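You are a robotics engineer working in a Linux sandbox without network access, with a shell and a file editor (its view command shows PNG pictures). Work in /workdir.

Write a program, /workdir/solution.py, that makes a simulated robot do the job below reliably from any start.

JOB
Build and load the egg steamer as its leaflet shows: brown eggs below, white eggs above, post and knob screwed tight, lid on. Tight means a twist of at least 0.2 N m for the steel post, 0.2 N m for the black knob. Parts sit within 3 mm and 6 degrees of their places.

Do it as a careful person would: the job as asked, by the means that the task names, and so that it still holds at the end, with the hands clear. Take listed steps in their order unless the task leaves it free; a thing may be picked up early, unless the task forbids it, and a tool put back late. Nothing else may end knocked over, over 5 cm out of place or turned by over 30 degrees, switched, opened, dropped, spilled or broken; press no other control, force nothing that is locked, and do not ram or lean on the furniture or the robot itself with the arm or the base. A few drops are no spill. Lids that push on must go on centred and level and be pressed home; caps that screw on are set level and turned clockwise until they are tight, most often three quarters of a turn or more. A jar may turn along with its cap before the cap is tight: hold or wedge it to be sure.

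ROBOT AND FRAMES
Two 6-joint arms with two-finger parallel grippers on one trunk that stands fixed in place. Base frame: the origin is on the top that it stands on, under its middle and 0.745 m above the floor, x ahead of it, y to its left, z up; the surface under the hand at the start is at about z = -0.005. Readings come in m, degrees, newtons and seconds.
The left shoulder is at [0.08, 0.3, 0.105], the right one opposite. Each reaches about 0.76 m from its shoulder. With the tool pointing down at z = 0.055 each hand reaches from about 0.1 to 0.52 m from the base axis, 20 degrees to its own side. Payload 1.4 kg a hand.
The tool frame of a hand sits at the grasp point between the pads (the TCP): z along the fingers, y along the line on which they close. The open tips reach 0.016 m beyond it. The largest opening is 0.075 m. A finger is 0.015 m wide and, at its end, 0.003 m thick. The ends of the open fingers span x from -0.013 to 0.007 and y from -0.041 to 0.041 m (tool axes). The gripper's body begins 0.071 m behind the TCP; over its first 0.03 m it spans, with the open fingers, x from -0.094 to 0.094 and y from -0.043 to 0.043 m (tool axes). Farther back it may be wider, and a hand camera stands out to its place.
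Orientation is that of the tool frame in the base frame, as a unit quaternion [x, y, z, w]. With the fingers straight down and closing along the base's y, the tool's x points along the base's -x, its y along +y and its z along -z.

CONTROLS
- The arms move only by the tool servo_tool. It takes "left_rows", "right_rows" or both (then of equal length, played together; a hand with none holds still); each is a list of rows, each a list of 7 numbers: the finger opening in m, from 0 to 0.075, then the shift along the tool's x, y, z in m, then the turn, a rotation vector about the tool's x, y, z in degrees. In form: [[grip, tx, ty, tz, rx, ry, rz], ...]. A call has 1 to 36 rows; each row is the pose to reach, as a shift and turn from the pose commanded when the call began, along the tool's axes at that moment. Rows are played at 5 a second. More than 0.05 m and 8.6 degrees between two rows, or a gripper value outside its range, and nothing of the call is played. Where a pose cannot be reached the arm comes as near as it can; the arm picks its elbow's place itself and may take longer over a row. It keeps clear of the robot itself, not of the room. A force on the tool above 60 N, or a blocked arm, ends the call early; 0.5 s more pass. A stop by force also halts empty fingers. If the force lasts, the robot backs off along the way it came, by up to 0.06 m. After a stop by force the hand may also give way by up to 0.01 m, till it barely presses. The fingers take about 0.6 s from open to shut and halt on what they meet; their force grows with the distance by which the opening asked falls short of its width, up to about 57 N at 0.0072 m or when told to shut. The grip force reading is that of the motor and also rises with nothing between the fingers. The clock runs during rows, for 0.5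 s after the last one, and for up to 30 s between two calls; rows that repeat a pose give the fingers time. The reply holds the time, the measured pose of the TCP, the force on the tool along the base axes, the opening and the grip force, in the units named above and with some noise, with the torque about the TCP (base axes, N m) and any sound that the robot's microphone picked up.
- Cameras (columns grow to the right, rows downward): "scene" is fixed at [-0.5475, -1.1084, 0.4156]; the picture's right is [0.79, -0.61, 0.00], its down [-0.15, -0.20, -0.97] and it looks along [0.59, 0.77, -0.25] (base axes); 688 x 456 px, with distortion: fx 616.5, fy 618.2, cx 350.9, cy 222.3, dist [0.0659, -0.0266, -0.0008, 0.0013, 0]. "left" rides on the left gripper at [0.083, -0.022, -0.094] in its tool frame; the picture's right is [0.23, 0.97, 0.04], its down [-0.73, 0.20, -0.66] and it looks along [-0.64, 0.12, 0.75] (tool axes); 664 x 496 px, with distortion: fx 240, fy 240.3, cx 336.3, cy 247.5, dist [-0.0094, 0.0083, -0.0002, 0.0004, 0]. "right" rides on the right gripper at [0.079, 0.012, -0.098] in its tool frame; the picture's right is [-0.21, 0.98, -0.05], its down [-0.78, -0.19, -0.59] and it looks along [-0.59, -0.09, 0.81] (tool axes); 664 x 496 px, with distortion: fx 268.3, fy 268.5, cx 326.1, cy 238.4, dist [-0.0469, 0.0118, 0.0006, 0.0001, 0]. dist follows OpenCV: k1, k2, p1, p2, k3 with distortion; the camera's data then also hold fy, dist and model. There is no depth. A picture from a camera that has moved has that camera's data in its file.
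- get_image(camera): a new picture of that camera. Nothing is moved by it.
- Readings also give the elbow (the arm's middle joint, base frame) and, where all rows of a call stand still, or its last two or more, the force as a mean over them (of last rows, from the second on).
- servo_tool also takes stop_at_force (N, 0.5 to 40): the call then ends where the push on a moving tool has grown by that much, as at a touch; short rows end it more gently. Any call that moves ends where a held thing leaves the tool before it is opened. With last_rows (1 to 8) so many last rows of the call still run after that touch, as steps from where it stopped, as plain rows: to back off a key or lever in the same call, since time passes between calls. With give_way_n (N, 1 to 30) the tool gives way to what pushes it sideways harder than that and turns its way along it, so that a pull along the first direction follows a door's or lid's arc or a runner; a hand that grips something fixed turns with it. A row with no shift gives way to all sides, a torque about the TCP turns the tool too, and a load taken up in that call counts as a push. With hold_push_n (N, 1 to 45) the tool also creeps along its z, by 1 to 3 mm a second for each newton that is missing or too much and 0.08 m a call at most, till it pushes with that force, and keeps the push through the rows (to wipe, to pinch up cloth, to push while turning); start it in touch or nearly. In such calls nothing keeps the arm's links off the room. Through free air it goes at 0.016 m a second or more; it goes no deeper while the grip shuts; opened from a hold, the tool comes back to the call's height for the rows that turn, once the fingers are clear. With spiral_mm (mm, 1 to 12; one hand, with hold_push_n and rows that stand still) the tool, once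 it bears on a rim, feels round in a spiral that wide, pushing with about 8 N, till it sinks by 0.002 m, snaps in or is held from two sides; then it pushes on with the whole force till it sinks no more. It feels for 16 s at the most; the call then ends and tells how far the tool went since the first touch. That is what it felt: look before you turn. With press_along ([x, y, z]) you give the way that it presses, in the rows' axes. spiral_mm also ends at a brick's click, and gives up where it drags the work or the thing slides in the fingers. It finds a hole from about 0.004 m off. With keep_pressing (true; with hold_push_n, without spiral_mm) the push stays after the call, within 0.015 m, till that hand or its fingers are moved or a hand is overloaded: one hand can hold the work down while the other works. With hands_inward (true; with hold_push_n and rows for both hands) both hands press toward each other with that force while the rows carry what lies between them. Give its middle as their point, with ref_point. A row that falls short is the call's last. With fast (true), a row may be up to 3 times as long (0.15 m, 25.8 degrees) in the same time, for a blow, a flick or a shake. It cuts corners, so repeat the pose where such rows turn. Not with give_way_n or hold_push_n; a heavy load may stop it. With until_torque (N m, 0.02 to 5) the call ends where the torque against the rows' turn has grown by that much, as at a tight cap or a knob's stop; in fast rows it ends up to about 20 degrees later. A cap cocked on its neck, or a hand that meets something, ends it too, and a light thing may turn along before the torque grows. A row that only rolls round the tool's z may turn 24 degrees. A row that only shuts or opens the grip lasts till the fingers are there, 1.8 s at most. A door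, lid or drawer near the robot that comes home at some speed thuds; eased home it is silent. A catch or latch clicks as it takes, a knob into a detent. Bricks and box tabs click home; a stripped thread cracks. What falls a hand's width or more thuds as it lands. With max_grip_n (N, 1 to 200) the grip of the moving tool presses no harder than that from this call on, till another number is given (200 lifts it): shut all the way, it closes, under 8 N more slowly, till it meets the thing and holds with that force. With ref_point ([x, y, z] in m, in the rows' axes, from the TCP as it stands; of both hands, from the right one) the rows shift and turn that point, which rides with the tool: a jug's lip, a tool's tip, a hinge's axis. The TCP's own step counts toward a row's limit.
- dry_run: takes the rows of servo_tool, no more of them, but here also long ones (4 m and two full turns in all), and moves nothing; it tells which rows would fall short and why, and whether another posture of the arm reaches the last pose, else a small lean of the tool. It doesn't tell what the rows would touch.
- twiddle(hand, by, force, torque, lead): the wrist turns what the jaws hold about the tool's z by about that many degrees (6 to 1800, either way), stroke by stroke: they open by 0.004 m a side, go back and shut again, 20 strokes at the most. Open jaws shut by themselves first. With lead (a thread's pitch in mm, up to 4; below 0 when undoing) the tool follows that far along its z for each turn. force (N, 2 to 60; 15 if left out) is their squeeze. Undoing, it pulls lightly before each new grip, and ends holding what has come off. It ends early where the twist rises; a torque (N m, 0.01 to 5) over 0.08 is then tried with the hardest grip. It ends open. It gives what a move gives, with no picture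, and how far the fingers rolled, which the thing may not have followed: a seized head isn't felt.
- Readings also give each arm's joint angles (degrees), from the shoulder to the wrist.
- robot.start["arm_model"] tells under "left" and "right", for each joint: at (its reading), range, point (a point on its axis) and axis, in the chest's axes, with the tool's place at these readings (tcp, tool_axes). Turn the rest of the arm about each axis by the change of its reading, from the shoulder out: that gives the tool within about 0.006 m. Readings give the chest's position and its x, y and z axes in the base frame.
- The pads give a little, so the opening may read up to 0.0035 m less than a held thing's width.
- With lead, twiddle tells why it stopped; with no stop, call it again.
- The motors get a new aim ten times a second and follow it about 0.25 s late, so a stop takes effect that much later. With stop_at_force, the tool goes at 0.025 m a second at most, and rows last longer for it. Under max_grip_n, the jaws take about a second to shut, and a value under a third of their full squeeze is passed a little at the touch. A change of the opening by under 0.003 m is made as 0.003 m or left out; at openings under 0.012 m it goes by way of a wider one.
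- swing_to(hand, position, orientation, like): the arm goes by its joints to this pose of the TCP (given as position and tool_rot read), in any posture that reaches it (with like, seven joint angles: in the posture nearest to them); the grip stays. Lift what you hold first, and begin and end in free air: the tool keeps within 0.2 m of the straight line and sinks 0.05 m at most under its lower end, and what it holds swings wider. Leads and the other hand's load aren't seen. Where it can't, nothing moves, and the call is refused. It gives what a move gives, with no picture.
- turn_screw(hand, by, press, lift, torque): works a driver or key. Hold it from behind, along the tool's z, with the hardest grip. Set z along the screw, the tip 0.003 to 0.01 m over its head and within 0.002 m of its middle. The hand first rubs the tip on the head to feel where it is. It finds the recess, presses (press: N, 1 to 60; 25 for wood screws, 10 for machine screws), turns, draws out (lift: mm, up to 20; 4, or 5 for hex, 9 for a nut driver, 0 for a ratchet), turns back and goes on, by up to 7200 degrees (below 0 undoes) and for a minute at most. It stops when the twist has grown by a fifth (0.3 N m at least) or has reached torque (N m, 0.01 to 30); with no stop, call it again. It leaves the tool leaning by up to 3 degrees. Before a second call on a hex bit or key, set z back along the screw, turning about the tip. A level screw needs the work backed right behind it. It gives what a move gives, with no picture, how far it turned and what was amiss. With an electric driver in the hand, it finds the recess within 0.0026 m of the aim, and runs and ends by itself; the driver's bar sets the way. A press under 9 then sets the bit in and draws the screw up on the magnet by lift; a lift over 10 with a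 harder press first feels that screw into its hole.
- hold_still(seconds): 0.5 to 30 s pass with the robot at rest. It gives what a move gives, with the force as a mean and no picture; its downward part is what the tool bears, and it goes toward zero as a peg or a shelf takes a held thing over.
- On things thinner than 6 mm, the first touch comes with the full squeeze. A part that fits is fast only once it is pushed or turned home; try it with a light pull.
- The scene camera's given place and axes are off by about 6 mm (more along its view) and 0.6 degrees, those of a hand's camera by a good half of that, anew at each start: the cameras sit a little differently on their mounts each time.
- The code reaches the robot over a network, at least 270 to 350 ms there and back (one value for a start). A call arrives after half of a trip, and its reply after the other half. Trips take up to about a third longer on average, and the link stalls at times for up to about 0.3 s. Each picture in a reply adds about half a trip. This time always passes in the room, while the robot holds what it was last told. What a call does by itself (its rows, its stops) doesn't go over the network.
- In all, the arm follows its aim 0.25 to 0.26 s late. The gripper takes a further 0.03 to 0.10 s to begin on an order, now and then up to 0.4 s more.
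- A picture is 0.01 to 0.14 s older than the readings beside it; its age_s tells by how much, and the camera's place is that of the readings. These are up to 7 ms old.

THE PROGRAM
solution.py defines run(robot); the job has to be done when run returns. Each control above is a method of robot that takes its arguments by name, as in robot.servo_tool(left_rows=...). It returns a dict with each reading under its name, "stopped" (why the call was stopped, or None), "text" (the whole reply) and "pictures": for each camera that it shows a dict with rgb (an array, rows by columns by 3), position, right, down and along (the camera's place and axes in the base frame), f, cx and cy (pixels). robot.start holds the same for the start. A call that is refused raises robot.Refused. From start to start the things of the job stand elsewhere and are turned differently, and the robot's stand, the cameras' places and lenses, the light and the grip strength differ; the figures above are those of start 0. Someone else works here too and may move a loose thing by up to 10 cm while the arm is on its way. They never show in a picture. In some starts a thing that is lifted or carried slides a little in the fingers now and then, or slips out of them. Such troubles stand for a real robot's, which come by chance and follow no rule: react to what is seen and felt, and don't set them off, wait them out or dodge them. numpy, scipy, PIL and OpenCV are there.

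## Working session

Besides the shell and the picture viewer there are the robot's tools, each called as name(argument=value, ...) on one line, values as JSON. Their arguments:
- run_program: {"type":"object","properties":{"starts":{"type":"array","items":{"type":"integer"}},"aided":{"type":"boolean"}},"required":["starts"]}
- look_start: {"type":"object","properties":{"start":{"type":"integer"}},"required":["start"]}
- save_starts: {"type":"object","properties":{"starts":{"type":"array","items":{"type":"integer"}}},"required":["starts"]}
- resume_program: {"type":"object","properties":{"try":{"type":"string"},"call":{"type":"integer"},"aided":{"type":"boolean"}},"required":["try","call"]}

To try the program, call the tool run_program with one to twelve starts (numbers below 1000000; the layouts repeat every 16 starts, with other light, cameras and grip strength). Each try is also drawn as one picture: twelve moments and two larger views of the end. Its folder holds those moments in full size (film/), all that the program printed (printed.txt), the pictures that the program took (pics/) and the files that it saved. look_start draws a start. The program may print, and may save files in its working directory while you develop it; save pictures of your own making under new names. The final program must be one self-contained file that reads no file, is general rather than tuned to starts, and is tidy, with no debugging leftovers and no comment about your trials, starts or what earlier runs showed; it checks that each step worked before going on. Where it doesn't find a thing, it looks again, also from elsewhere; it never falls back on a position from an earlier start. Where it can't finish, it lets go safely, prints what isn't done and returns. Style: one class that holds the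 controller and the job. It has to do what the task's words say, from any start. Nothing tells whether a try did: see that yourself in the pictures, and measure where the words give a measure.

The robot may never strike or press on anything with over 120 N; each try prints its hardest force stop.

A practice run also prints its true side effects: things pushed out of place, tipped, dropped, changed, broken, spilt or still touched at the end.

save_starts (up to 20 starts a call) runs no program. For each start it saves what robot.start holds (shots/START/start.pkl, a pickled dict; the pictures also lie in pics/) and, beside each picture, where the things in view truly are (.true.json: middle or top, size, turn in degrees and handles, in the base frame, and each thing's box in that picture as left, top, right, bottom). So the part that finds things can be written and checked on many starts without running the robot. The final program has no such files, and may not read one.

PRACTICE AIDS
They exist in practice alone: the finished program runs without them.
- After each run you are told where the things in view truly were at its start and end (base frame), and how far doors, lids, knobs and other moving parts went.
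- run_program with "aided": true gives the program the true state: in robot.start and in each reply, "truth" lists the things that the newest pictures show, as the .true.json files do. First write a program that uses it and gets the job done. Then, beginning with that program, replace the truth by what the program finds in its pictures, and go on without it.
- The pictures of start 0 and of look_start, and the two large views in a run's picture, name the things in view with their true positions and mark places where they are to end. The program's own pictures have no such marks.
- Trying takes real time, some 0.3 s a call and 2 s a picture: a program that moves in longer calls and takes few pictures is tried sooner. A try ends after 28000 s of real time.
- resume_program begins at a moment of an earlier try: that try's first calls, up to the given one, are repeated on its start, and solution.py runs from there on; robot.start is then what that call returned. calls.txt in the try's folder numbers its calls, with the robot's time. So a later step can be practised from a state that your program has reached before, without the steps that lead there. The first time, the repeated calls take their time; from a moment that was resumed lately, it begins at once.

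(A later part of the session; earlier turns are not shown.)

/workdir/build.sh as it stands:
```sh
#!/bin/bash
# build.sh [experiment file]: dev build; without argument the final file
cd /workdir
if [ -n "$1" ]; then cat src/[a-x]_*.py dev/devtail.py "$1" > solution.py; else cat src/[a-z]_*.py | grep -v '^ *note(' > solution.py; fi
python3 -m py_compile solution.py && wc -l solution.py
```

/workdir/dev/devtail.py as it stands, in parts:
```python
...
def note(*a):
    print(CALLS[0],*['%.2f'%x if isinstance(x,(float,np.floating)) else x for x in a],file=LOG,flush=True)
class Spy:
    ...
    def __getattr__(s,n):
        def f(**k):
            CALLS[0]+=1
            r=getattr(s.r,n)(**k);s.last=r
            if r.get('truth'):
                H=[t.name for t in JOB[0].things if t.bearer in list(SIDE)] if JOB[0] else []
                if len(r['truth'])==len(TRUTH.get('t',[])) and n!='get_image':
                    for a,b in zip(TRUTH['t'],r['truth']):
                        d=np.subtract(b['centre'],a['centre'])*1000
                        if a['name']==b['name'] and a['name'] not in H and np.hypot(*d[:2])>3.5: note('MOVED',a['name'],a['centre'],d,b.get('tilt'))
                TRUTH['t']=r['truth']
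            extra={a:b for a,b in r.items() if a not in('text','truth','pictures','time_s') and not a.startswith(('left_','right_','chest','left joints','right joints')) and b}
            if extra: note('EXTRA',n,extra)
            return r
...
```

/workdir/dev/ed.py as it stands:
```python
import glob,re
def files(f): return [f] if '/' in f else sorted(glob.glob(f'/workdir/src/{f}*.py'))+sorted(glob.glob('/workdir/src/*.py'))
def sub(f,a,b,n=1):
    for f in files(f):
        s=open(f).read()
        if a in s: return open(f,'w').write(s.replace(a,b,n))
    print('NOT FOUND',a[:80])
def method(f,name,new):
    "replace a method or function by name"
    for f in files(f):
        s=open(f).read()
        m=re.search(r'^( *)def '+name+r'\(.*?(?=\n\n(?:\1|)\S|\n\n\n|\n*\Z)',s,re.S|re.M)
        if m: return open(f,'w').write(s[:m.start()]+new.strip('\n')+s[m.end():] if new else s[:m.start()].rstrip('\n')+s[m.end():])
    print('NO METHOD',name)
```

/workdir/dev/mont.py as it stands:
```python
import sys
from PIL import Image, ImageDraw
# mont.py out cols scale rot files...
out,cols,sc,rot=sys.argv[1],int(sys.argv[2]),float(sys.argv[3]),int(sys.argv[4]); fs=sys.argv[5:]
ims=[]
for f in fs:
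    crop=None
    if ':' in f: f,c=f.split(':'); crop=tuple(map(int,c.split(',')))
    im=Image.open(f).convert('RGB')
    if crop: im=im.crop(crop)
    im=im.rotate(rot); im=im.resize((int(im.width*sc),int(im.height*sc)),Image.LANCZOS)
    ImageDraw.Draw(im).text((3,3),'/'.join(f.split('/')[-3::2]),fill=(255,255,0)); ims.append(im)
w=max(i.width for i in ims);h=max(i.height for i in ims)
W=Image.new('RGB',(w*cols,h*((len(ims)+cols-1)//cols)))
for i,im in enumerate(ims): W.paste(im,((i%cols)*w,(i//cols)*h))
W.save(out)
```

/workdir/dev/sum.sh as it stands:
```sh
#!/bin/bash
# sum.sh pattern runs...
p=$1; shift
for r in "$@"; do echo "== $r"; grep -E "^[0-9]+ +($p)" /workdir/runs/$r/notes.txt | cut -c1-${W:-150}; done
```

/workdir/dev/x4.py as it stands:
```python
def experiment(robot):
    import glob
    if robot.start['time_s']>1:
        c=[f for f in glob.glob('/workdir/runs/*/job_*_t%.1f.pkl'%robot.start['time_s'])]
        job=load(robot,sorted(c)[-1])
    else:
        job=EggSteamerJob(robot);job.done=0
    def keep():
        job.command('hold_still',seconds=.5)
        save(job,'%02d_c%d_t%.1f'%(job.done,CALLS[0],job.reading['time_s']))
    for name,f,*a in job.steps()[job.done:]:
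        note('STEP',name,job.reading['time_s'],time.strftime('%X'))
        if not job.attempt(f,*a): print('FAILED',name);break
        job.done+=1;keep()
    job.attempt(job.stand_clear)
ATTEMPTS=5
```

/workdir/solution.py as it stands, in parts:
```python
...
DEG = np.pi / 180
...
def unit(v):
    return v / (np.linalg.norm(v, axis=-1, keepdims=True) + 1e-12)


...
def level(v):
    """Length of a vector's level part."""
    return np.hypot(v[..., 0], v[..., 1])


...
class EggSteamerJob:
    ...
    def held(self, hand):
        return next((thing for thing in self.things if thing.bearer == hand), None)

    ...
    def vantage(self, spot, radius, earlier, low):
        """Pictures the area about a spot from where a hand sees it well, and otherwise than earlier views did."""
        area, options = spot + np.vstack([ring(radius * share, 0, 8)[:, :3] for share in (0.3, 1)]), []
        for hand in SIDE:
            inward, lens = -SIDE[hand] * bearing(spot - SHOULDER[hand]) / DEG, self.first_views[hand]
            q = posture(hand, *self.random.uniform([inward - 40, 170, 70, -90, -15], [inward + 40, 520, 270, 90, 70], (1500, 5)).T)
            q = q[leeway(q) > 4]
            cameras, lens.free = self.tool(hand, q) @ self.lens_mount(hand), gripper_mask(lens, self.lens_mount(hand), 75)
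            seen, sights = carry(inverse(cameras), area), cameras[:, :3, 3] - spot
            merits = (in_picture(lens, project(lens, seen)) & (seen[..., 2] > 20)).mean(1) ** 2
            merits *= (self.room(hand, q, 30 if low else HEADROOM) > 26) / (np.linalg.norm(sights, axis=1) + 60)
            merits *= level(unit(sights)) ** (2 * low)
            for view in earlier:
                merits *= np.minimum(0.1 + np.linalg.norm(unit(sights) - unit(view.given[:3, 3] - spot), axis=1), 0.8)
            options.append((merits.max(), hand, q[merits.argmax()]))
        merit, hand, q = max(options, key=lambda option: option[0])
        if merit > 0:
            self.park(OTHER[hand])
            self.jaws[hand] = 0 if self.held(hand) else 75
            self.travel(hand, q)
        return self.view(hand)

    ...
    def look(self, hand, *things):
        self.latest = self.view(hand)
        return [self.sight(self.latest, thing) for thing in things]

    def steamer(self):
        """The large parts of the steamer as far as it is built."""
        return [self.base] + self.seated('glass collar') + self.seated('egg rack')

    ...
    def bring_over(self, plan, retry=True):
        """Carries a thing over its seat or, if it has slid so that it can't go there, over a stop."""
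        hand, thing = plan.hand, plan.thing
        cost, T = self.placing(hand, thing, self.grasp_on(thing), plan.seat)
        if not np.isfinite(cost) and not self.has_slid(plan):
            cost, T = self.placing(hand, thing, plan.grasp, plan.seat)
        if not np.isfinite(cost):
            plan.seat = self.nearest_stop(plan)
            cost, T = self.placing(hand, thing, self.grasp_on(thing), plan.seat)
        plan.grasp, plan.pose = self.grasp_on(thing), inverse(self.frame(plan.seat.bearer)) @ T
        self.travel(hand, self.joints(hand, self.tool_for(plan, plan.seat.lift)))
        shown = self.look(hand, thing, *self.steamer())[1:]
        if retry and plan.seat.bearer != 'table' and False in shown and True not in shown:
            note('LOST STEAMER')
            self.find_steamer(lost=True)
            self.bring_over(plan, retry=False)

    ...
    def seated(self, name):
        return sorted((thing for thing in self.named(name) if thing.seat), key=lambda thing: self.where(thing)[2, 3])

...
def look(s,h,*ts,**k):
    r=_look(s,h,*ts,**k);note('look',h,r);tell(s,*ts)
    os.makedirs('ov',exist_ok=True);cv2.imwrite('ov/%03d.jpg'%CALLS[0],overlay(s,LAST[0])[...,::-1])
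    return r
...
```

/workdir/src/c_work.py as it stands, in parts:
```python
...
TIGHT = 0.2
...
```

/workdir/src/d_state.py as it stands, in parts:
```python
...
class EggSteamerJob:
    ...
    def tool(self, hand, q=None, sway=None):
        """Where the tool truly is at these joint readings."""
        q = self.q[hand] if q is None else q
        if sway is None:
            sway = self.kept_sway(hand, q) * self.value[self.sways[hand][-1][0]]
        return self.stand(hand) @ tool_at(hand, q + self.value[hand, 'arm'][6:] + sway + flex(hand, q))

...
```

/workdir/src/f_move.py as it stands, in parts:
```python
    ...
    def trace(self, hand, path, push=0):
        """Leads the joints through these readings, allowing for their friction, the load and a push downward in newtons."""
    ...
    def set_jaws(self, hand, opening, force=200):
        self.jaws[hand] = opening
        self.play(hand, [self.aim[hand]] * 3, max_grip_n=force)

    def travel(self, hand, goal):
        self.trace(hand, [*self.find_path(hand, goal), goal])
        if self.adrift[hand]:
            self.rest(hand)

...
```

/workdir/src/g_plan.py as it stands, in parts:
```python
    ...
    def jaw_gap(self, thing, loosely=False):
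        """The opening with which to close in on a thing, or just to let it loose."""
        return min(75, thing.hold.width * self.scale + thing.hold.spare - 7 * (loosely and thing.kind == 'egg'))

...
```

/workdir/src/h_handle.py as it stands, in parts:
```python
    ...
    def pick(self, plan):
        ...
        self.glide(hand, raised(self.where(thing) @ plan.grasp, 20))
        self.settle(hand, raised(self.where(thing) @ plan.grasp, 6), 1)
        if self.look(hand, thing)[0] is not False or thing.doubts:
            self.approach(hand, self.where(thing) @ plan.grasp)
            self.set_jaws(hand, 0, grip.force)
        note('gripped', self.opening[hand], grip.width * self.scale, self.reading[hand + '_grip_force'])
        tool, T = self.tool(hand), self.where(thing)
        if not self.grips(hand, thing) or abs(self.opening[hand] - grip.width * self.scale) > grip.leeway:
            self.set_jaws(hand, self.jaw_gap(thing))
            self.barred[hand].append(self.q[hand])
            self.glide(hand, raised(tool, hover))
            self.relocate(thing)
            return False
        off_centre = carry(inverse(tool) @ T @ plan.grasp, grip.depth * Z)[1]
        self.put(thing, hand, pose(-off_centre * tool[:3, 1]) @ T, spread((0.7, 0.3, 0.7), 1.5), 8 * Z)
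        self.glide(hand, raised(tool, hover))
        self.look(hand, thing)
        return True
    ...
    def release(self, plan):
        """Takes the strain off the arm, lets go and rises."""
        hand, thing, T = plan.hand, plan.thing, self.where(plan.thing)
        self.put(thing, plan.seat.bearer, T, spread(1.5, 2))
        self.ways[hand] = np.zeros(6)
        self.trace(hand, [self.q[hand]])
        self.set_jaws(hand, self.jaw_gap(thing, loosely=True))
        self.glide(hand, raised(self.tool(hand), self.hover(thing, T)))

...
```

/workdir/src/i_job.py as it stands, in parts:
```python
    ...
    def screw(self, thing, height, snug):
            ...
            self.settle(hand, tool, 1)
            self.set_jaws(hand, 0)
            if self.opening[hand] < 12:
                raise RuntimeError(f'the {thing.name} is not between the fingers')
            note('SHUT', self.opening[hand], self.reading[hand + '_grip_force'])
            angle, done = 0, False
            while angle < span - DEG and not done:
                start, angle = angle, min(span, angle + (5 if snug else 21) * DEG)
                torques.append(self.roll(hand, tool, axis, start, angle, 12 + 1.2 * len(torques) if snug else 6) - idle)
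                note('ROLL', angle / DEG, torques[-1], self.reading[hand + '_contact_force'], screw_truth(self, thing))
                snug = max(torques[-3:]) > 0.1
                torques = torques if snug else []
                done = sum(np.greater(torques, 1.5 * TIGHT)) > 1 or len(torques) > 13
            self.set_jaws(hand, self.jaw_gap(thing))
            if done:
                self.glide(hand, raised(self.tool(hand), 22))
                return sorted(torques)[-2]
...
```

```bash
cd /workdir; R=runs/023_start51/ov; python3 dev/mont.py dev/m.png 3 0.4 0 $R/375.jpg $R/379.jpg runs/019_start62/ov/958.jpg
```

```text
(no output)
```

View /workdir/dev/m.png

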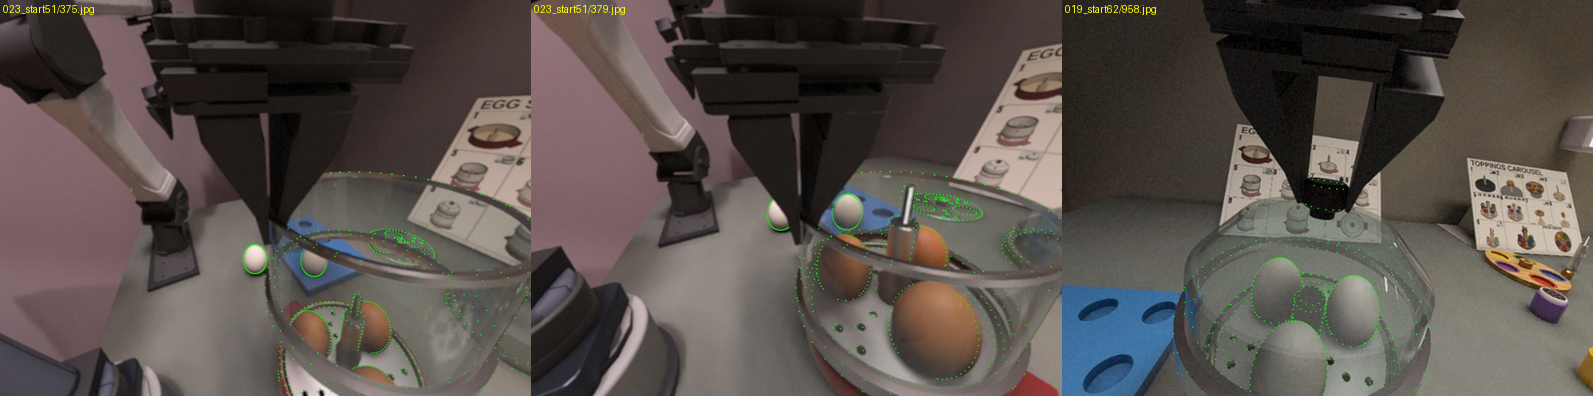

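```bash
cd /workdir; PYTHONPATH=dev python3 - <<'E'
from ed import *
sub('h',"        shown = self.look(hand, thing, *self.steamer())[1:]\n","        shown = self.look(hand, thing, *self.steamer(), *(self.seated('white egg') or self.seated('brown egg')))[1:]\n")
sub('h',"            merits *= level(unit(sights)) ** (2 * low)\n","            merits *= level(unit(sights)) ** (2 * low) * (0.1 if self.held(hand) else 1) * (np.abs(q[:, 0]) < 105 * DEG)\n")
E
./build.sh dev/x4.py; python3 -m pyflakes solution.py 2>/dev/null | head
```

```text
2067 solution.py
```

run_program(starts=[47,57,58,51], aided=true)

```text
start 47: the program ran to its end; ended at 816 s after 396 calls; force stops 5, the hardest at 357 N; side effects: steamer rack is still touched; picture: runs/024_start47/film.png
truly, at the start (base frame, m): steamer base middle [0.302, 0.018, 0.022], turned -100.0 degrees; egg rack middle [0.21, -0.15, 0.0], turned -5.0 degrees; glass collar middle [0.434, -0.16, 0.032], turned -174.0 degrees; egg rack middle [0.517, 0.375, 0.0], turned 160.0 degrees; glass lid middle [0.464, 0.033, 0.033], turned 87.0 degrees; brown egg middle [0.145, 0.119, 0.02], turned -137.0 degrees; brown egg middle [0.121, 0.221, 0.02], turned 169.0 degrees; brown egg middle [0.026, 0.174, 0.02], turned 146.0 degrees; white egg middle [0.431, 0.191, 0.02], turned 167.0 degrees; white egg middle [0.166, 0.025, 0.02], turned 148.0 degrees; white egg middle [0.151, 0.343, 0.02], turned 96.0 degrees; steel post middle [0.309, -0.323, 0.002], turned 135.0 degrees; black knob middle [0.191, -0.244, 0.005], turned 131.0 degrees; egg holder middle [0.289, 0.293, 0.0], turned -96.0 degrees; purple topping pot middle [0.324, -0.494, 0.017], turned 75.0 degrees; yellow topping pot middle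 [0.192, -0.396, 0.017], turned 124.0 degrees
truly, at the end (base frame, m): steamer base middle [0.302, 0.028, 0.022], turned -166.0 degrees; egg rack middle [0.21, -0.15, 0.0], turned -5.0 degrees; glass collar middle [0.434, -0.16, 0.032], turned -174.0 degrees; egg rack middle [0.302, 0.028, 0.034], turned 18.0 degrees; glass lid middle [0.474, 0.031, 0.033], turned 88.0 degrees; brown egg middle [0.145, 0.119, 0.02], turned -137.0 degrees; brown egg middle [0.121, 0.221, 0.02], turned 169.0 degrees; brown egg middle [0.026, 0.174, 0.02], turned 146.0 degrees; white egg middle [0.431, 0.191, 0.02], turned 167.0 degrees; white egg middle [0.166, 0.025, 0.02], turned 148.0 degrees; white egg middle [0.151, 0.343, 0.02], turned 96.0 degrees; steel post middle [0.302, 0.028, 0.082], turned 157.0 degrees; egg holder middle [0.289, 0.293, 0.0], turned -96.0 degrees; egg steamer leaflet middle [0.668, 0.028, 0.134], turned -91.0 degrees
Trouble: the left hand was stopped: stopped in row 1 (left hand): the force on the tool passed its limit at 290 N (the readings are from after the stop); the commanded pose is now the measured one
Trouble: the right hand was stopped: stopped in row 1 (right hand): the force on the tool passed its limit at 357 N (the readings are from after the stop); the commanded pose is now the measured one
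Trouble: the left hand was stopped: stopped in row 1 (left hand): the force on the tool passed its limit at 339 N (the readings are from after the stop); the commanded pose is now the measured one
Trouble: the left hand was stopped: stopped in row 1 (left hand): the force on the tool passed its limit at 75 N (the readings are from after the stop); the commanded pose is now the measured one
Trouble: the right hand was stopped: stopped in row 1 (right hand): the force on the tool passed its limit at 109 N (the readings are from after the stop); the commanded pose is now the measured one
FAILED tightening the post
Trouble: the right arm has no free way
Trouble: the right arm has no free way
Trouble: the right arm has no free way
Trouble: the right arm has no free way
Trouble: the right arm has no free way

start 57: the program ran to its end; ended at 1730 s after 837 calls; force stops 0; side effects: none; picture: runs/024_start57/film.png
truly, at the start (base frame, m): steamer base middle [0.209, 0.04, 0.03], turned -12.0 degrees; egg rack middle [0.144, -0.14, 0.007], turned 126.0 degrees; glass collar middle [0.444, -0.209, 0.04], turned -78.0 degrees; egg rack middle [0.422, 0.285, 0.007], turned -72.0 degrees; glass lid middle [0.404, 0.096, 0.042], turned -146.0 degrees; brown egg middle [0.247, 0.509, 0.028], turned 22.0 degrees; brown egg middle [0.226, 0.189, 0.028], turned 3.0 degrees; brown egg middle [0.37, 0.48, 0.028], turned 52.0 degrees; white egg middle [0.114, 0.474, 0.028], turned 158.0 degrees; white egg middle [0.036, 0.166, 0.028], turned 109.0 degrees; white egg middle [0.251, 0.263, 0.036], turned -32.0 degrees; steel post middle [0.207, -0.259, 0.009], turned -15.0 degrees; black knob middle [0.487, -0.046, 0.012], turned 174.0 degrees; bamboo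 turntable middle [0.44, -0.404, 0.016], turned -22.0 degrees; egg holder middle [0.234, 0.345, 0.007], turned -105.0 degrees; purple topping pot middle [0.263, -0.444, 0.023], turned 54.0 degrees
truly, at the end (base frame, m): steamer base middle [0.209, 0.039, 0.03], turned -12.0 degrees; egg rack middle [0.209, 0.04, 0.117], turned 97.0 degrees; glass collar middle [0.209, 0.039, 0.076], turned -21.0 degrees; glass lid middle [0.209, 0.037, 0.154], turned -148.0 degrees; white egg middle [0.193, 0.002, 0.131], turned -31.0 degrees; white egg middle [0.249, 0.045, 0.131], turned -126.0 degrees; white egg middle [0.185, 0.072, 0.131], turned -98.0 degrees; black knob middle [0.209, 0.039, 0.14], turned -151.0 degrees; yellow topping pot middle [0.156, -0.38, 0.023], turned 141.0 degrees; red topping pot middle [0.202, -0.476, 0.023], turned 103.0 degrees; purple topping pot middle [0.263, -0.444, 0.023], turned 54.0 degrees; egg holder middle [0.234, 0.345, 0.007], turned -105.0 degrees; green topping pot middle [0.225, -0.562, 0.023], turned 113.0 degrees; blue topping pot middle [0.289, -0.534, 0.023], turned 73.0 degrees; carousel base middle [0.281, -0.682, 0.034], turned -88.0 degrees; bamboo turntable middle [0.44, -0.404, 0.016], turned -22.0 degrees

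start 58: the program ran to its end; ended at 2079 s after 1093 calls; force stops 0; side effects: none; picture: runs/024_start58/film.png
truly, at the start (base frame, m): 
truly, at the end (base frame, m): steamer base middle [0.269, -0.213, 0.024], turned -85.0 degrees; egg rack middle [0.268, -0.213, 0.037], turned -25.0 degrees; glass collar middle [0.267, -0.212, 0.069], turned 110.0 degrees; egg rack middle [0.269, -0.213, 0.111], turned -145.0 degrees; glass lid middle [0.267, -0.212, 0.147], turned 61.0 degrees; brown egg middle [0.245, -0.18, 0.051], turned 23.0 degrees; brown egg middle [0.308, -0.21, 0.051], turned 41.0 degrees; brown egg middle [0.251, -0.249, 0.051], turned 104.0 degrees; white egg middle [0.252, -0.249, 0.125], turned 38.0 degrees; white egg middle [0.246, -0.179, 0.125], turned 134.0 degrees; white egg middle [0.31, -0.209, 0.124], turned -155.0 degrees; steel post middle [0.269, -0.213, 0.088], turned -149.0 degrees; black knob middle [0.269, -0.213, 0.133], turned -135.0 degrees; yellow topping pot middle [0.152, -0.65, 0.018], turned 46.0 degrees; red topping pot middle [0.175, -0.716, 0.018], turned 126.0 degrees; purple topping pot middle [0.274, -0.688, 0.018], turned 81.0 degrees

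start 51: the program ran to its end; ended at 1865 s after 870 calls; force stops 0; side effects: none; picture: runs/024_start51/film.png
truly, at the start (base frame, m): steamer base middle [0.212, -0.042, 0.022], turned -42.0 degrees; egg rack middle [0.25, -0.307, 0.001], turned -88.0 degrees; glass collar middle [0.459, -0.336, 0.032], turned 69.0 degrees; egg rack middle [0.484, 0.066, 0.001], turned 16.0 degrees; glass lid middle [0.45, -0.113, 0.033], turned -178.0 degrees; brown egg middle [0.325, 0.311, 0.021], turned 76.0 degrees; brown egg middle [0.485, 0.223, 0.021], turned -109.0 degrees; brown egg middle [0.345, 0.081, 0.027], turned 18.0 degrees; white egg middle [0.135, -0.287, 0.015], turned -171.0 degrees; white egg middle [0.196, 0.147, 0.021], turned 179.0 degrees; white egg middle [0.278, 0.086, 0.027], turned 158.0 degrees; steel post middle [0.263, -0.467, 0.003], turned -53.0 degrees; black knob middle [0.203, -0.163, 0.006], turned 110.0 degrees; egg holder middle [0.316, 0.151, 0.002], turned -94.0 degrees; purple topping pot middle [0.294, -0.563, 0.019], turned 125.0 degrees; yellow topping pot middle [0.208, -0.511, 0.019], turned 35.0 degrees
truly, at the end (base frame, m): steamer base middle [0.211, -0.049, 0.022], turned -71.0 degrees; egg rack middle [0.211, -0.048, 0.034], turned -71.0 degrees; glass collar middle [0.211, -0.049, 0.063], turned 122.0 degrees; egg rack middle [0.21, -0.049, 0.101], turned -85.0 degrees; glass lid middle [0.21, -0.049, 0.134], turned -131.0 degrees; brown egg middle [0.176, -0.061, 0.046], turned -64.0 degrees; brown egg middle [0.238, -0.072, 0.046], turned -161.0 degrees; brown egg middle [0.218, -0.012, 0.046], turned -21.0 degrees; white egg middle [0.174, -0.052, 0.114], turned 53.0 degrees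; white egg middle [0.226, -0.016, 0.114], turned 176.0 degrees; white egg middle [0.231, -0.08, 0.114], turned -123.0 degrees; steel post middle [0.211, -0.049, 0.08], turned -19.0 degrees; black knob middle [0.211, -0.049, 0.121], turned -147.0 degrees; yellow topping pot middle [0.208, -0.511, 0.019], turned 35.0 degrees; purple topping pot middle [0.294, -0.563, 0.019], turned 125.0 degrees; red topping pot middle [0.212, -0.674, 0.019], turned 58.0 degrees
```

```bash
cd /workdir; W=150 dev/sum.sh 'PICK|PECKS|RELOC|RECHECK|TROUBLE|TIGHT|LOST|STOPPED|ADRIFT|MOVED|STROKE|IDLE' 024_start47; n=$(grep -n -m1 STOPPED runs/024_start47/notes.txt | cut -d: -f1); sed -n "$((n-42)),$((n+3))p" runs/024_start47/notes.txt | grep -v -e ' path ' -e ' sight' -e ' est ' | cut -c1-170
```

```text
== 024_start47
41 PICK egg rack left 0.09 lean 16.00 
66 PECKS egg rack 1
72 PICK steel post right 0.92 lean 50.00 
98 PECKS steel post 1
104 STROKE left 168.00 8.00
114 IDLE 0.03
237 STOPPED [-50.4   29.15  82.21  67.85   4.    28.8 ] [-60.37 -32.14 100.82  85.12   0.01  -0.27]
239 TROUBLE the left hand was stopped: stopped in row 1 (left hand): the force on the tool passed its limit at 290 N (the readings are from after the 
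240 MOVED steamer base [0.306, 0.014, 0.022] [4. 0. 0.] 0
240 MOVED egg rack [0.305, 0.014, 0.034] [4. 0. 0.] 0
240 MOVED steel post [0.306, 0.014, 0.082] [4. 0. 0.] 0
243 STROKE right 120.00 16.00
254 IDLE 0.05
258 MOVED steamer base [0.31, 0.014, 0.022] [-4.  0.  0.] 0
258 MOVED egg rack [0.309, 0.014, 0.034] [-4. -1.  0.] 0
258 MOVED steel post [0.31, 0.014, 0.082] [-4.  0.  0.] 0
259 MOVED steamer base [0.306, 0.014, 0.022] [-2. -4.  0.] 0
259 MOVED egg rack [0.305, 0.013, 0.034] [-2. -3.  0.] 0
259 MOVED steel post [0.306, 0.014, 0.082] [-2. -4.  0.] 0
273 STOPPED [51.05 29.4  82.48 63.52  8.3  28.75] [ 60.02 -31.62  99.94  85.99  -0.53   0.13]
275 TROUBLE the right hand was stopped: stopped in row 1 (right hand): the force on the tool passed its limit at 357 N (the readings are from after th
278 MOVED steamer base [0.301, 0.014, 0.022] [ 1. -4.  0.] 0
278 MOVED egg rack [0.301, 0.014, 0.034] [ 1. -4.  0.] 0
278 MOVED steel post [0.301, 0.014, 0.082] [ 1. -4.  0.] 0
279 STROKE left 96.00 8.00
290 IDLE 0.04
308 STOPPED [-47.89  29.06  82.39  67.05  -3.1  -20.09] [-59.95 -31.93  99.76  85.87  -1.52  -0.04]
310 TROUBLE the left hand was stopped: stopped in row 1 (left hand): the force on the tool passed its limit at 339 N (the readings are from after the 
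311 MOVED steamer base [0.299, 0.02, 0.022] [1. 4. 0.] 0
311 MOVED egg rack [0.299, 0.021, 0.034] [2. 3. 0.] 0
311 MOVED steel post [0.299, 0.02, 0.082] [1. 4. 0.] 0
314 STROKE left 168.00 28.00
325 IDLE 0.04
343 STOPPED [-48.35   8.82 112.53  43.15  -0.21   1.65] [-59.81 -32.81  99.34  85.57  -1.31   0.37]
345 TROUBLE the left hand was stopped: stopped in row 1 (left hand): the force on the tool passed its limit at 75 N (the readings are from after the s
346 MOVED steamer base [0.302, 0.027, 0.022] [1. 5. 0.] 0
346 MOVED egg rack [0.302, 0.027, 0.034] [1. 5. 0.] 0
346 MOVED steel post [0.302, 0.027, 0.082] [1. 5. 0.] 0
349 STROKE right 144.00 42.00
360 IDLE 0.06
379 MOVED steamer base [0.305, 0.035, 0.022] [ 2. -3.  0.] 0
379 MOVED egg rack [0.305, 0.035, 0.034] [ 2. -3.  0.] 0
379 MOVED steel post [0.305, 0.035, 0.082] [ 2. -3.  0.] 0
379 STOPPED [ 61.01  15.63 108.36  36.61  28.5   37.21] [ 59.38 -32.6  100.42  85.58  -0.65  -0.81]
381 TROUBLE the right hand was stopped: stopped in row 1 (right hand): the force on the tool passed its limit at 109 N (the readings are from after th
384 MOVED steamer base [0.306, 0.03, 0.022] [-1. -4.  0.] 0
384 MOVED egg rack [0.305, 0.03, 0.034] [ 0. -5.  0.] 0
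384 MOVED steel post [0.306, 0.03, 0.082] [-1. -4.  0.] 0
384 TROUBLE the right arm has no free way 
387 TROUBLE the right arm has no free way 
390 MOVED steamer base [0.304, 0.024, 0.022] [-2.  4.  0.] 0
390 MOVED egg rack [0.304, 0.024, 0.034] [-2.  4.  0.] 0
390 MOVED steel post [0.304, 0.024, 0.082] [-2.  4.  0.] 0
390 TROUBLE the right arm has no free way 
393 TROUBLE the right arm has no free way 
396 TROUBLE the right arm has no free way 
190 ROLL 126.00 0.05 [2.1, -0.7, 7.8] ('rel', 32.0, 'z', 43.0, 'base', [305.0, 17.0], -111.0)
191 ROLL 147.00 -0.00 [2.4, -0.7, 6.5] ('rel', 12.0, 'z', 43.0, 'base', [304.0, 17.0], -111.0)
192 ROLL 168.00 0.04 [0.2, 0.3, 5.6] ('rel', 351.0, 'z', 43.0, 'base', [303.0, 17.0], -112.0)
195 approach [0.38 0.08 0.54] dq [-0.01  0.13 -0.32  0.31 -0.16 -0.22] sag [-0.11  0.15 -0.15  0.01 -0.17 -0.31] F [-0.1, 0.9, 0.6]
196 SHUT 17.10 57.50
197 ROLL 21.00 0.03 [-3.5, 4.7, 2.8] ('rel', 331.0, 'z', 43.0, 'base', [303.0, 17.0], -113.0)
198 ROLL 42.00 0.06 [-0.4, -1.0, 6.2] ('rel', 310.0, 'z', 43.0, 'base', [303.0, 17.0], -113.0)
199 ROLL 63.00 0.02 [-1.4, 0.9, 4.9] ('rel', 290.0, 'z', 43.0, 'base', [303.0, 17.0], -114.0)
200 ROLL 84.00 0.02 [0.8, -0.2, 6.1] ('rel', 269.0, 'z', 43.0, 'base', [303.0, 17.0], -114.0)
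201 ROLL 105.00 0.05 [0.1, -1.3, 9.6] ('rel', 249.0, 'z', 43.0, 'base', [303.0, 17.0], -114.0)
202 ROLL 126.00 0.04 [4.9, -4.2, 9.0] ('rel', 227.0, 'z', 43.0, 'base', [303.0, 17.0], -114.0)
203 ROLL 147.00 0.05 [2.2, -1.3, 8.4] ('rel', 207.0, 'z', 43.0, 'base', [303.0, 17.0], -114.0)
204 ROLL 168.00 0.06 [2.1, -2.9, 7.8] ('rel', 186.0, 'z', 43.0, 'base', [303.0, 17.0], -114.0)
207 approach [-0.73  0.1  -0.12] dq [-0.05 -0.3   0.46 -0.33  0.04 -0.06] sag [-0.1   0.03  0.12 -0.25 -0.04 -0.12] F [1.2, 0.4, 0.7]
208 SHUT 16.90 56.70
209 ROLL 21.00 0.05 [-2.1, 3.1, 4.7] ('rel', 166.0, 'z', 43.0, 'base', [304.0, 17.0], -115.0)
210 ROLL 42.00 -0.01 [0.7, 1.4, 4.1] ('rel', 146.0, 'z', 43.0, 'base', [305.0, 17.0], -116.0)
211 ROLL 63.00 0.04 [-1.2, 2.1, 3.9] ('rel', 125.0, 'z', 42.0, 'base', [305.0, 17.0], -116.0)
212 ROLL 84.00 0.04 [0.4, 0.7, 5.1] ('rel', 104.0, 'z', 42.0, 'base', [305.0, 17.0], -116.0)
213 ROLL 105.00 0.06 [2.6, -3.1, 8.6] ('rel', 83.0, 'z', 42.0, 'base', [305.0, 17.0], -116.0)
214 ROLL 126.00 0.06 [3.9, -3.5, 6.6] ('rel', 62.0, 'z', 42.0, 'base', [305.0, 16.0], -116.0)
215 ROLL 147.00 0.03 [1.0, 0.9, 4.8] ('rel', 42.0, 'z', 42.0, 'base', [305.0, 17.0], -117.0)
216 ROLL 168.00 0.02 [4.3, -3.9, 8.8] ('rel', 21.0, 'z', 42.0, 'base', [305.0, 17.0], -117.0)
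219 approach [1.28 0.28 1.59] dq [ 0.19  0.01 -0.36  0.18  0.04  0.28] sag [-0.06  0.29 -0.28  0.03 -0.08 -0.07] F [0.9, -0.4, 3.0]
220 approach [-0.62 -1.01  0.36] dq [-0.11 -0.03 -0.02 -0.02  0.14 -0.21] sag [-0.22  0.28  0.03 -0.12 -0.11 -0.31] F [0.2, 0.8, 0.7]
221 approach [-0.4   0.31 -2.17] dq [-0.04  0.12  0.33 -0.22 -0.06 -0.15] sag [-0.13  0.31  0.05 -0.1  -0.24 -0.13] F [-1.0, 2.5, 0.4]
222 approach [-0.32  0.09 -0.34] dq [-0.05 -0.15  0.29 -0.21 -0.06 -0.16] sag [-0.1   0.21 -0.23  0.09 -0.19 -0.01] F [-2.3, 2.3, 1.6]
223 SHUT 16.90 56.90
224 ROLL 21.00 0.03 [-3.6, 4.4, 2.5] ('rel', 1.0, 'z', 42.0, 'base', [306.0, 17.0], -118.0)
225 ROLL 42.00 0.07 [-1.7, 3.9, 3.3] ('rel', 341.0, 'z', 42.0, 'base', [307.0, 16.0], -119.0)
226 ROLL 63.00 0.13 [-2.2, 2.6, 1.7] ('rel', 333.0, 'z', 42.0, 'base', [305.0, 16.0], -131.0)
227 ROLL 68.00 0.14 [-0.4, 1.7, 7.3] ('rel', 331.0, 'z', 42.0, 'base', [305.0, 16.0], -134.0)
228 ROLL 73.00 0.20 [-1.7, 1.7, 8.3] ('rel', 330.0, 'z', 42.0, 'base', [306.0, 17.0], -137.0)
229 ROLL 78.00 0.16 [-1.0, 1.7, 10.0] ('rel', 329.0, 'z', 42.0, 'base', [306.0, 16.0], -141.0)
230 ROLL 83.00 0.20 [-2.1, 2.7, 12.0] ('rel', 329.0, 'z', 42.0, 'base', [307.0, 16.0], -146.0)
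231 ROLL 88.00 0.26 [0.7, -0.5, 13.5] ('rel', 326.0, 'z', 42.0, 'base', [307.0, 16.0], -148.0)
232 ROLL 93.00 0.28 [0.9, -0.8, 15.7] ('rel', 326.0, 'z', 42.0, 'base', [307.0, 16.0], -153.0)
233 ROLL 98.00 0.24 [-0.3, -0.1, 16.3] ('rel', 326.0, 'z', 42.0, 'base', [307.0, 16.0], -158.0)
234 ROLL 103.00 0.29 [0.9, 0.0, 17.5] ('rel', 326.0, 'z', 42.0, 'base', [307.0, 15.0], -163.0)
235 ROLL 108.00 0.32 [1.2, -2.2, 19.4] ('rel', 326.0, 'z', 42.0, 'base', [306.0, 14.0], -168.0)
236 ROLL 113.00 0.31 [0.6, -2.4, 20.7] ('rel', 325.0, 'z', 42.0, 'base', [306.0, 14.0], -172.0)
237 EXTRA servo_tool {'stopped': 'stopped in row 1 (left hand): the force on the tool passed its limit at 290 N (the readings are from after the stop); the commanded pose
237 STOPPED [-50.4   29.15  82.21  67.85   4.    28.8 ] [-60.37 -32.14 100.82  85.12   0.01  -0.27]
238 EXTRA swing_to {'stops so far': '1, the hardest at 290 N'}
239 EXTRA servo_tool {'stops so far': '1, the hardest at 290 N'}
239 TROUBLE the left hand was stopped: stopped in row 1 (left hand): the force on the tool passed its limit at 290 N (the readings are from after the stop); the commanded
```

```bash
cd /workdir; PYTHONPATH=dev python3 - <<'E'
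from ed import *
sub('f','''    def travel(self, hand, goal):''','''    def let_go(self, hand, opening):
        """Takes the strain off the arm, so that it doesn't jump, and opens the jaws."""
        self.ways[hand] = np.zeros(6)
        self.trace(hand, [self.q[hand]] * 2)
        self.set_jaws(hand, opening)

    def travel(self, hand, goal):''')
sub('h','''        """Takes the strain off the arm, lets go and rises."""
''','')
sub('h','''        self.ways[hand] = np.zeros(6)
        self.trace(hand, [self.q[hand]])
        self.set_jaws(hand, self.jaw_gap(thing, loosely=True))
''','''        self.let_go(hand, self.jaw_gap(thing, loosely=True))
''')
sub('i','''            self.set_jaws(hand, self.jaw_gap(thing))
            if done:''','''            self.let_go(hand, self.jaw_gap(thing))
            note('LETGO', self.tool(hand)[:3, 3] - tool[:3, 3])
            if done:''')
sub('i',"12 + 1.2 * len(torques) if snug else 6","min(11 + 2.5 * len(torques), 28) if snug else 6")
E
W=110 dev/sum.sh 'PICK.*RELAY|PICK.* [0-9]*[2-9]\.[0-9]* lean|PECKS.* ([2-9]|[0-9][0-9])$|RELOC|RECHECK|TROUBLE|TIGHT|LEAN|LOST|STOPPED|ADRIFT|MOVED' 024_start57 024_start58 024_start51
```

```text
== 024_start57
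215 TIGHT steel post 0.31
318 LEAN [4 3 3 3] 1.1/1 1.9/2 1.0/1 ov 305
414 PECKS black knob 6
623 TIGHT black knob 0.35
712 PICK white egg left 2.70 lean 8.00 
748 LEAN [2 4 3 3] 2.1/1 6.3/6 1.2/1 ov 740
791 LEAN [0 4 3 4] 1.3/1 1.8/1 0.8/1 ov 779
826 PECKS glass lid 3
== 024_start58
63 PECKS egg rack 3
69 PICK steel post right 4.34 lean 90.00 RELAY
70 MOVED egg rack [0.206, -0.419, 0.028] [ 62. 205.   9.] 0
95 MOVED steel post [0.211, -0.456, 0.003] [ 4. -1.  0.] 92
289 TIGHT steel post 0.34
298 MOVED steel post [0.291, -0.327, 0.182] [-23. 114. -94.] 0
373 MOVED brown egg [0.366, 0.223, 0.022] [-122. -404.   29.] 2
447 LEAN [3 4 3 3] 1.3/2 1.5/2 0.8/1 ov 436
500 MOVED glass collar [0.435, -0.39, 0.034] [-167.  177.   35.] 0
500 MOVED egg rack [0.466, -0.002, 0.001] [-197. -211.  110.] 0
525 PECKS black knob 3
535 MOVED black knob [0.283, -0.398, 0.122] [-15. 185.  19.] 0
545 RECHECK black knob 0.69 ov 532 ov 545
788 TIGHT black knob 0.33
836 RELOCATE white egg [ 38.16 109.21  24.12] 0
1015 MOVED white egg [0.038, 0.107, 0.022] [ 214. -355.  103.] 6
1015 MOVED white egg [0.152, -0.207, 0.022] [ 94.  28. 103.] 0
1015 MOVED white egg [0.108, -0.017, 0.022] [ 202. -192.  103.] 2
1018 LEAN [3 4 3 3] 4.9/6 1.7/0 1.8/2 ov 1010
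1055 LEAN [2 4 4 4] 1.7/2 0.8/0 1.2/6 ov 1049
1093 MOVED glass lid [0.461, -0.208, 0.036] [-194.   -4.  111.] 0
== 024_start51
71 PICK steel post right 4.42 lean 110.00 RELAY
124 PECKS steel post 3
243 TIGHT steel post 0.32
345 LEAN [3 3 4 3] 2.8/3 0.6/1 3.2/3 ov 334
598 TIGHT black knob 0.32
692 PICK white egg right 21.26 lean 108.71 RELAY
762 LEAN [2 4 3 4] 8.6/9 6.1/5 2.1/2 ov 752
830 LEAN [2 3 4 3] 2.1/2 0.6/1 2.3/2 ov 820
```

```bash
cd /workdir; sed -i "s/np.hypot(\*d\[:2\])>3.5:/3.5<np.hypot(*d[:2])<120:/" dev/devtail.py; ./build.sh dev/x4.py; cat > dev/s.sh <<'E'
#!/bin/bash
W=${W:-120} /workdir/dev/sum.sh 'PICK.*RELAY|PICK.* ([5-9]|[0-9][0-9])\.[0-9]* lean|PECKS.* ([5-9]|[0-9][0-9])$|RELOC|RECHECK|TROUBLE|TIGHT|LEAN|LOST|STOPPED|ADRIFT|MOVED' "$@"
E
chmod +x dev/s.sh
```

```text
2071 solution.py
```

run_program(starts=[47,50,52,53,54,56,59,61], aided=true)

```text
start 47: the simulator could not run this start; take another

start 50: the simulator could not run this start; take another

start 52: the program ran to its end; ended at 2374 s after 1009 calls; force stops 0; side effects: none; picture: runs/025_start52/film.png
truly, at the start (base frame, m): steamer base middle [0.318, -0.086, 0.031], turned -75.0 degrees; egg rack middle [0.348, -0.307, 0.008], turned -171.0 degrees; glass collar middle [0.49, -0.08, 0.041], turned 115.0 degrees; egg rack middle [0.439, 0.177, 0.008], turned -157.0 degrees; glass lid middle [0.536, -0.315, 0.042], turned -167.0 degrees; brown egg middle [0.083, 0.114, 0.029], turned -104.0 degrees; brown egg middle [0.124, -0.034, 0.029], turned 128.0 degrees; brown egg middle [0.182, 0.347, 0.029], turned 149.0 degrees; white egg middle [0.283, 0.241, 0.036], turned 123.0 degrees; white egg middle [0.438, 0.324, 0.029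], turned -154.0 degrees; white egg middle [0.172, 0.05, 0.029], turned 179.0 degrees; steel post middle [0.173, -0.205, 0.01], turned -69.0 degrees; black knob middle [0.197, -0.376, 0.013], turned 35.0 degrees; egg holder middle [0.259, 0.164, 0.009], turned -81.0 degrees; yellow topping pot middle [0.385, -0.518, 0.025], turned 102.0 degrees; purple topping pot middle [0.443, -0.601, 0.025], turned 67.0 degrees
truly, at the end (base frame, m): steamer base middle [0.318, -0.087, 0.031], turned -76.0 degrees; egg rack middle [0.318, -0.088, 0.043], turned -137.0 degrees; glass collar middle [0.317, -0.086, 0.075], turned 141.0 degrees; egg rack middle [0.317, -0.087, 0.115], turned -152.0 degrees; glass lid middle [0.318, -0.086, 0.15], turned -131.0 degrees; brown egg middle [0.307, -0.125, 0.056], turned -167.0 degrees; brown egg middle [0.291, -0.06, 0.056], turned -67.0 degrees; brown egg middle [0.356, -0.078, 0.057], turned 138.0 degrees; white egg middle [0.357, -0.089, 0.128], turned 173.0 degrees; white egg middle [0.299, -0.053, 0.128], turned 178.0 degrees; white egg middle [0.297, -0.121, 0.129], turned 149.0 degrees; steel post middle [0.318, -0.087, 0.093], turned 6.0 degrees; black knob middle [0.318, -0.087, 0.137], turned 4.0 degrees; yellow topping pot middle [0.385, -0.518, 0.025], turned 102.0 degrees; red topping pot middle [0.331, -0.647, 0.025], turned 78.0 degrees; egg holder middle [0.259, 0.165, 0.009], turned -81.0 degrees
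Trouble: the white egg has slipped

start 53: the simulator could not run this start; take another

start 54: the program ran to its end; ended at 455 s after 128 calls; force stops 0; side effects: none; picture: runs/025_start54/film.png
truly, at the start (base frame, m): steamer base middle [0.285, -0.093, 0.025], turned -85.0 degrees; egg rack middle [0.266, -0.394, 0.003], turned -91.0 degrees; glass collar middle [0.47, -0.22, 0.035], turned 105.0 degrees; egg rack middle [0.413, 0.141, 0.003], turned 176.0 degrees; glass lid middle [0.447, -0.053, 0.036], turned 99.0 degrees; brown egg middle [0.415, 0.249, 0.023], turned -81.0 degrees; brown egg middle [0.34, 0.329, 0.023], turned -17.0 degrees; brown egg middle [0.077, 0.09, 0.023], turned -95.0 degrees; white egg middle [0.165, 0.309, 0.023], turned -166.0 degrees; white egg middle [0.336, 0.23, 0.023], turned -68.0 degrees; white egg middle [0.102, -0.117, 0.023], turned -68.0 degrees; steel post middle [0.624, -0.291, 0.005], turned 143.0 degrees; black knob middle [0.408, -0.375, 0.008], turned 44.0 degrees; egg holder middle [0.233, 0.159, 0.004], turned -79.0 degrees; purple topping pot middle [0.396, -0.56, 0.02], turned 79.0 degrees; yellow topping pot middle [0.297, -0.561, 0.02], turned 147.0 degrees
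truly, at the end (base frame, m): steamer base middle [0.285, -0.093, 0.025], turned -85.0 degrees; egg rack middle [0.285, -0.093, 0.037], turned 34.0 degrees; glass collar middle [0.47, -0.22, 0.035], turned 105.0 degrees; egg rack middle [0.413, 0.141, 0.003], turned 176.0 degrees; glass lid middle [0.447, -0.053, 0.036], turned 99.0 degrees; brown egg middle [0.415, 0.249, 0.023], turned -81.0 degrees; brown egg middle [0.34, 0.329, 0.023], turned -17.0 degrees; brown egg middle [0.077, 0.09, 0.023], turned -95.0 degrees; white egg middle [0.165, 0.309, 0.023], turned -166.0 degrees; white egg middle [0.336, 0.23, 0.023], turned -68.0 degrees; white egg middle [0.102, -0.117, 0.023], turned -68.0 degrees; steel post middle [0.624, -0.291, 0.005], turned 143.0 degrees; black knob middle [0.408, -0.375, 0.008], turned 44.0 degrees; yellow topping pot middle [0.297, -0.561, 0.02], turned 147.0 degrees; purple topping pot middle [0.396, -0.56, 0.02], turned 79.0 degrees; egg holder middle [0.233, 0.159, 0.004], turned -79.0 degrees
Trouble: neither hand can take the steel post
Trouble: neither hand can take the steel post
Trouble: neither hand can take the steel post
Trouble: neither hand can take the steel post
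Trouble: neither hand can take the steel post
FAILED setting the post on its stud

start 56: the simulator could not run this start; take another

start 59: the program ran to its end; ended at 465 s after 179 calls; force stops 0; side effects: steamer post is still touched; picture: runs/025_start59/film.png
truly, at the start (base frame, m): steamer base middle [0.318, 0.22, 0.025], turned -85.0 degrees; egg rack middle [0.288, -0.009, 0.001], turned -99.0 degrees; glass collar middle [0.451, -0.007, 0.035], turned 101.0 degrees; egg rack middle [0.546, 0.528, 0.001], turned -131.0 degrees; glass lid middle [0.483, 0.184, 0.036], turned -122.0 degrees; brown egg middle [0.15, 0.244, 0.023], turned 24.0 degrees; brown egg middle [0.157, 0.62, 0.023], turned 35.0 degrees; brown egg middle [0.379, 0.646, 0.023], turned 103.0 degrees; white egg middle [0.105, 0.468, 0.023], turned 48.0 degrees; white egg middle [0.198, 0.339, 0.023], turned 95.0 degrees; white egg middle [0.5, 0.388, 0.023], turned 118.0 degrees; steel post middle [0.103, 0.019, 0.003], turned -95.0 degrees; black knob middle [0.277, -0.148, 0.007], turned 145.0 degrees; purple topping pot middle [0.326, -0.226, 0.018], turned 44.0 degrees; bamboo turntable middle [0.483, -0.333, 0.008], turned -125.0 degrees; red topping pot middle [0.259, -0.279, 0.018], turned 65.0 degrees
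truly, at the end (base frame, m): steamer base middle [0.318, 0.22, 0.025], turned -85.0 degrees; egg rack middle [0.317, 0.22, 0.038], turned -86.0 degrees; glass collar middle [0.444, -0.008, 0.035], turned 107.0 degrees; egg rack middle [0.546, 0.528, 0.001], turned -131.0 degrees; glass lid middle [0.483, 0.184, 0.036], turned -122.0 degrees; brown egg middle [0.15, 0.244, 0.023], turned 24.0 degrees; brown egg middle [0.157, 0.62, 0.023], turned 35.0 degrees; brown egg middle [0.379, 0.646, 0.023], turned 103.0 degrees; white egg middle [0.105, 0.468, 0.023], turned 48.0 degrees; white egg middle [0.198, 0.339, 0.023], turned 95.0 degrees; white egg middle [0.5, 0.388, 0.023], turned 118.0 degrees; steel post middle [0.483, 0.004, 0.187], turned -110.0 degrees; black knob middle [0.277, -0.148, 0.007], turned 145.0 degrees; purple topping pot middle [0.326, -0.226, 0.018], turned 44.0 degrees; egg steamer leaflet middle [0.693, 0.226, 0.123], turned -93.0 degrees; yellow topping pot middle [0.2, -0.212, 0.018], turned 82.0 degrees
Trouble: the right hand was stopped: row 15 (row 15: the arm would meet the other arm; short by 0.023 m and 3.0 degrees)
Trouble: the right hand was stopped: row 1 (row 1: the arm would meet the other arm; short by 0.017 m and 4.0 degrees)
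Trouble: the right arm has no free way
Trouble: the right hand was stopped: row 6 (row 6: the arm would meet the other arm; short by 0.005 m and 1.0 degrees)
Trouble: the right hand was stopped: row 1 (row 1: the arm would meet the other arm; short by 0.009 m and 4.0 degrees)
FAILED setting the post on its stud
Trouble: the right hand was stopped: row 5 (row 5: the arm would meet the other arm; short by 0.01 m and 1.0 degrees)
Trouble: the right hand was stopped: row 16 (row 16: the arm would meet the other arm; short by 0.015 m and 5.0 degrees)
Trouble: the right arm has no free way
Trouble: the right arm has no free way
Trouble: the right hand was stopped: row 4 (row 4: the arm would meet the other arm; short by 0.039 m and 4.0 degrees)

start 61: the simulator could not run this start; take another
```

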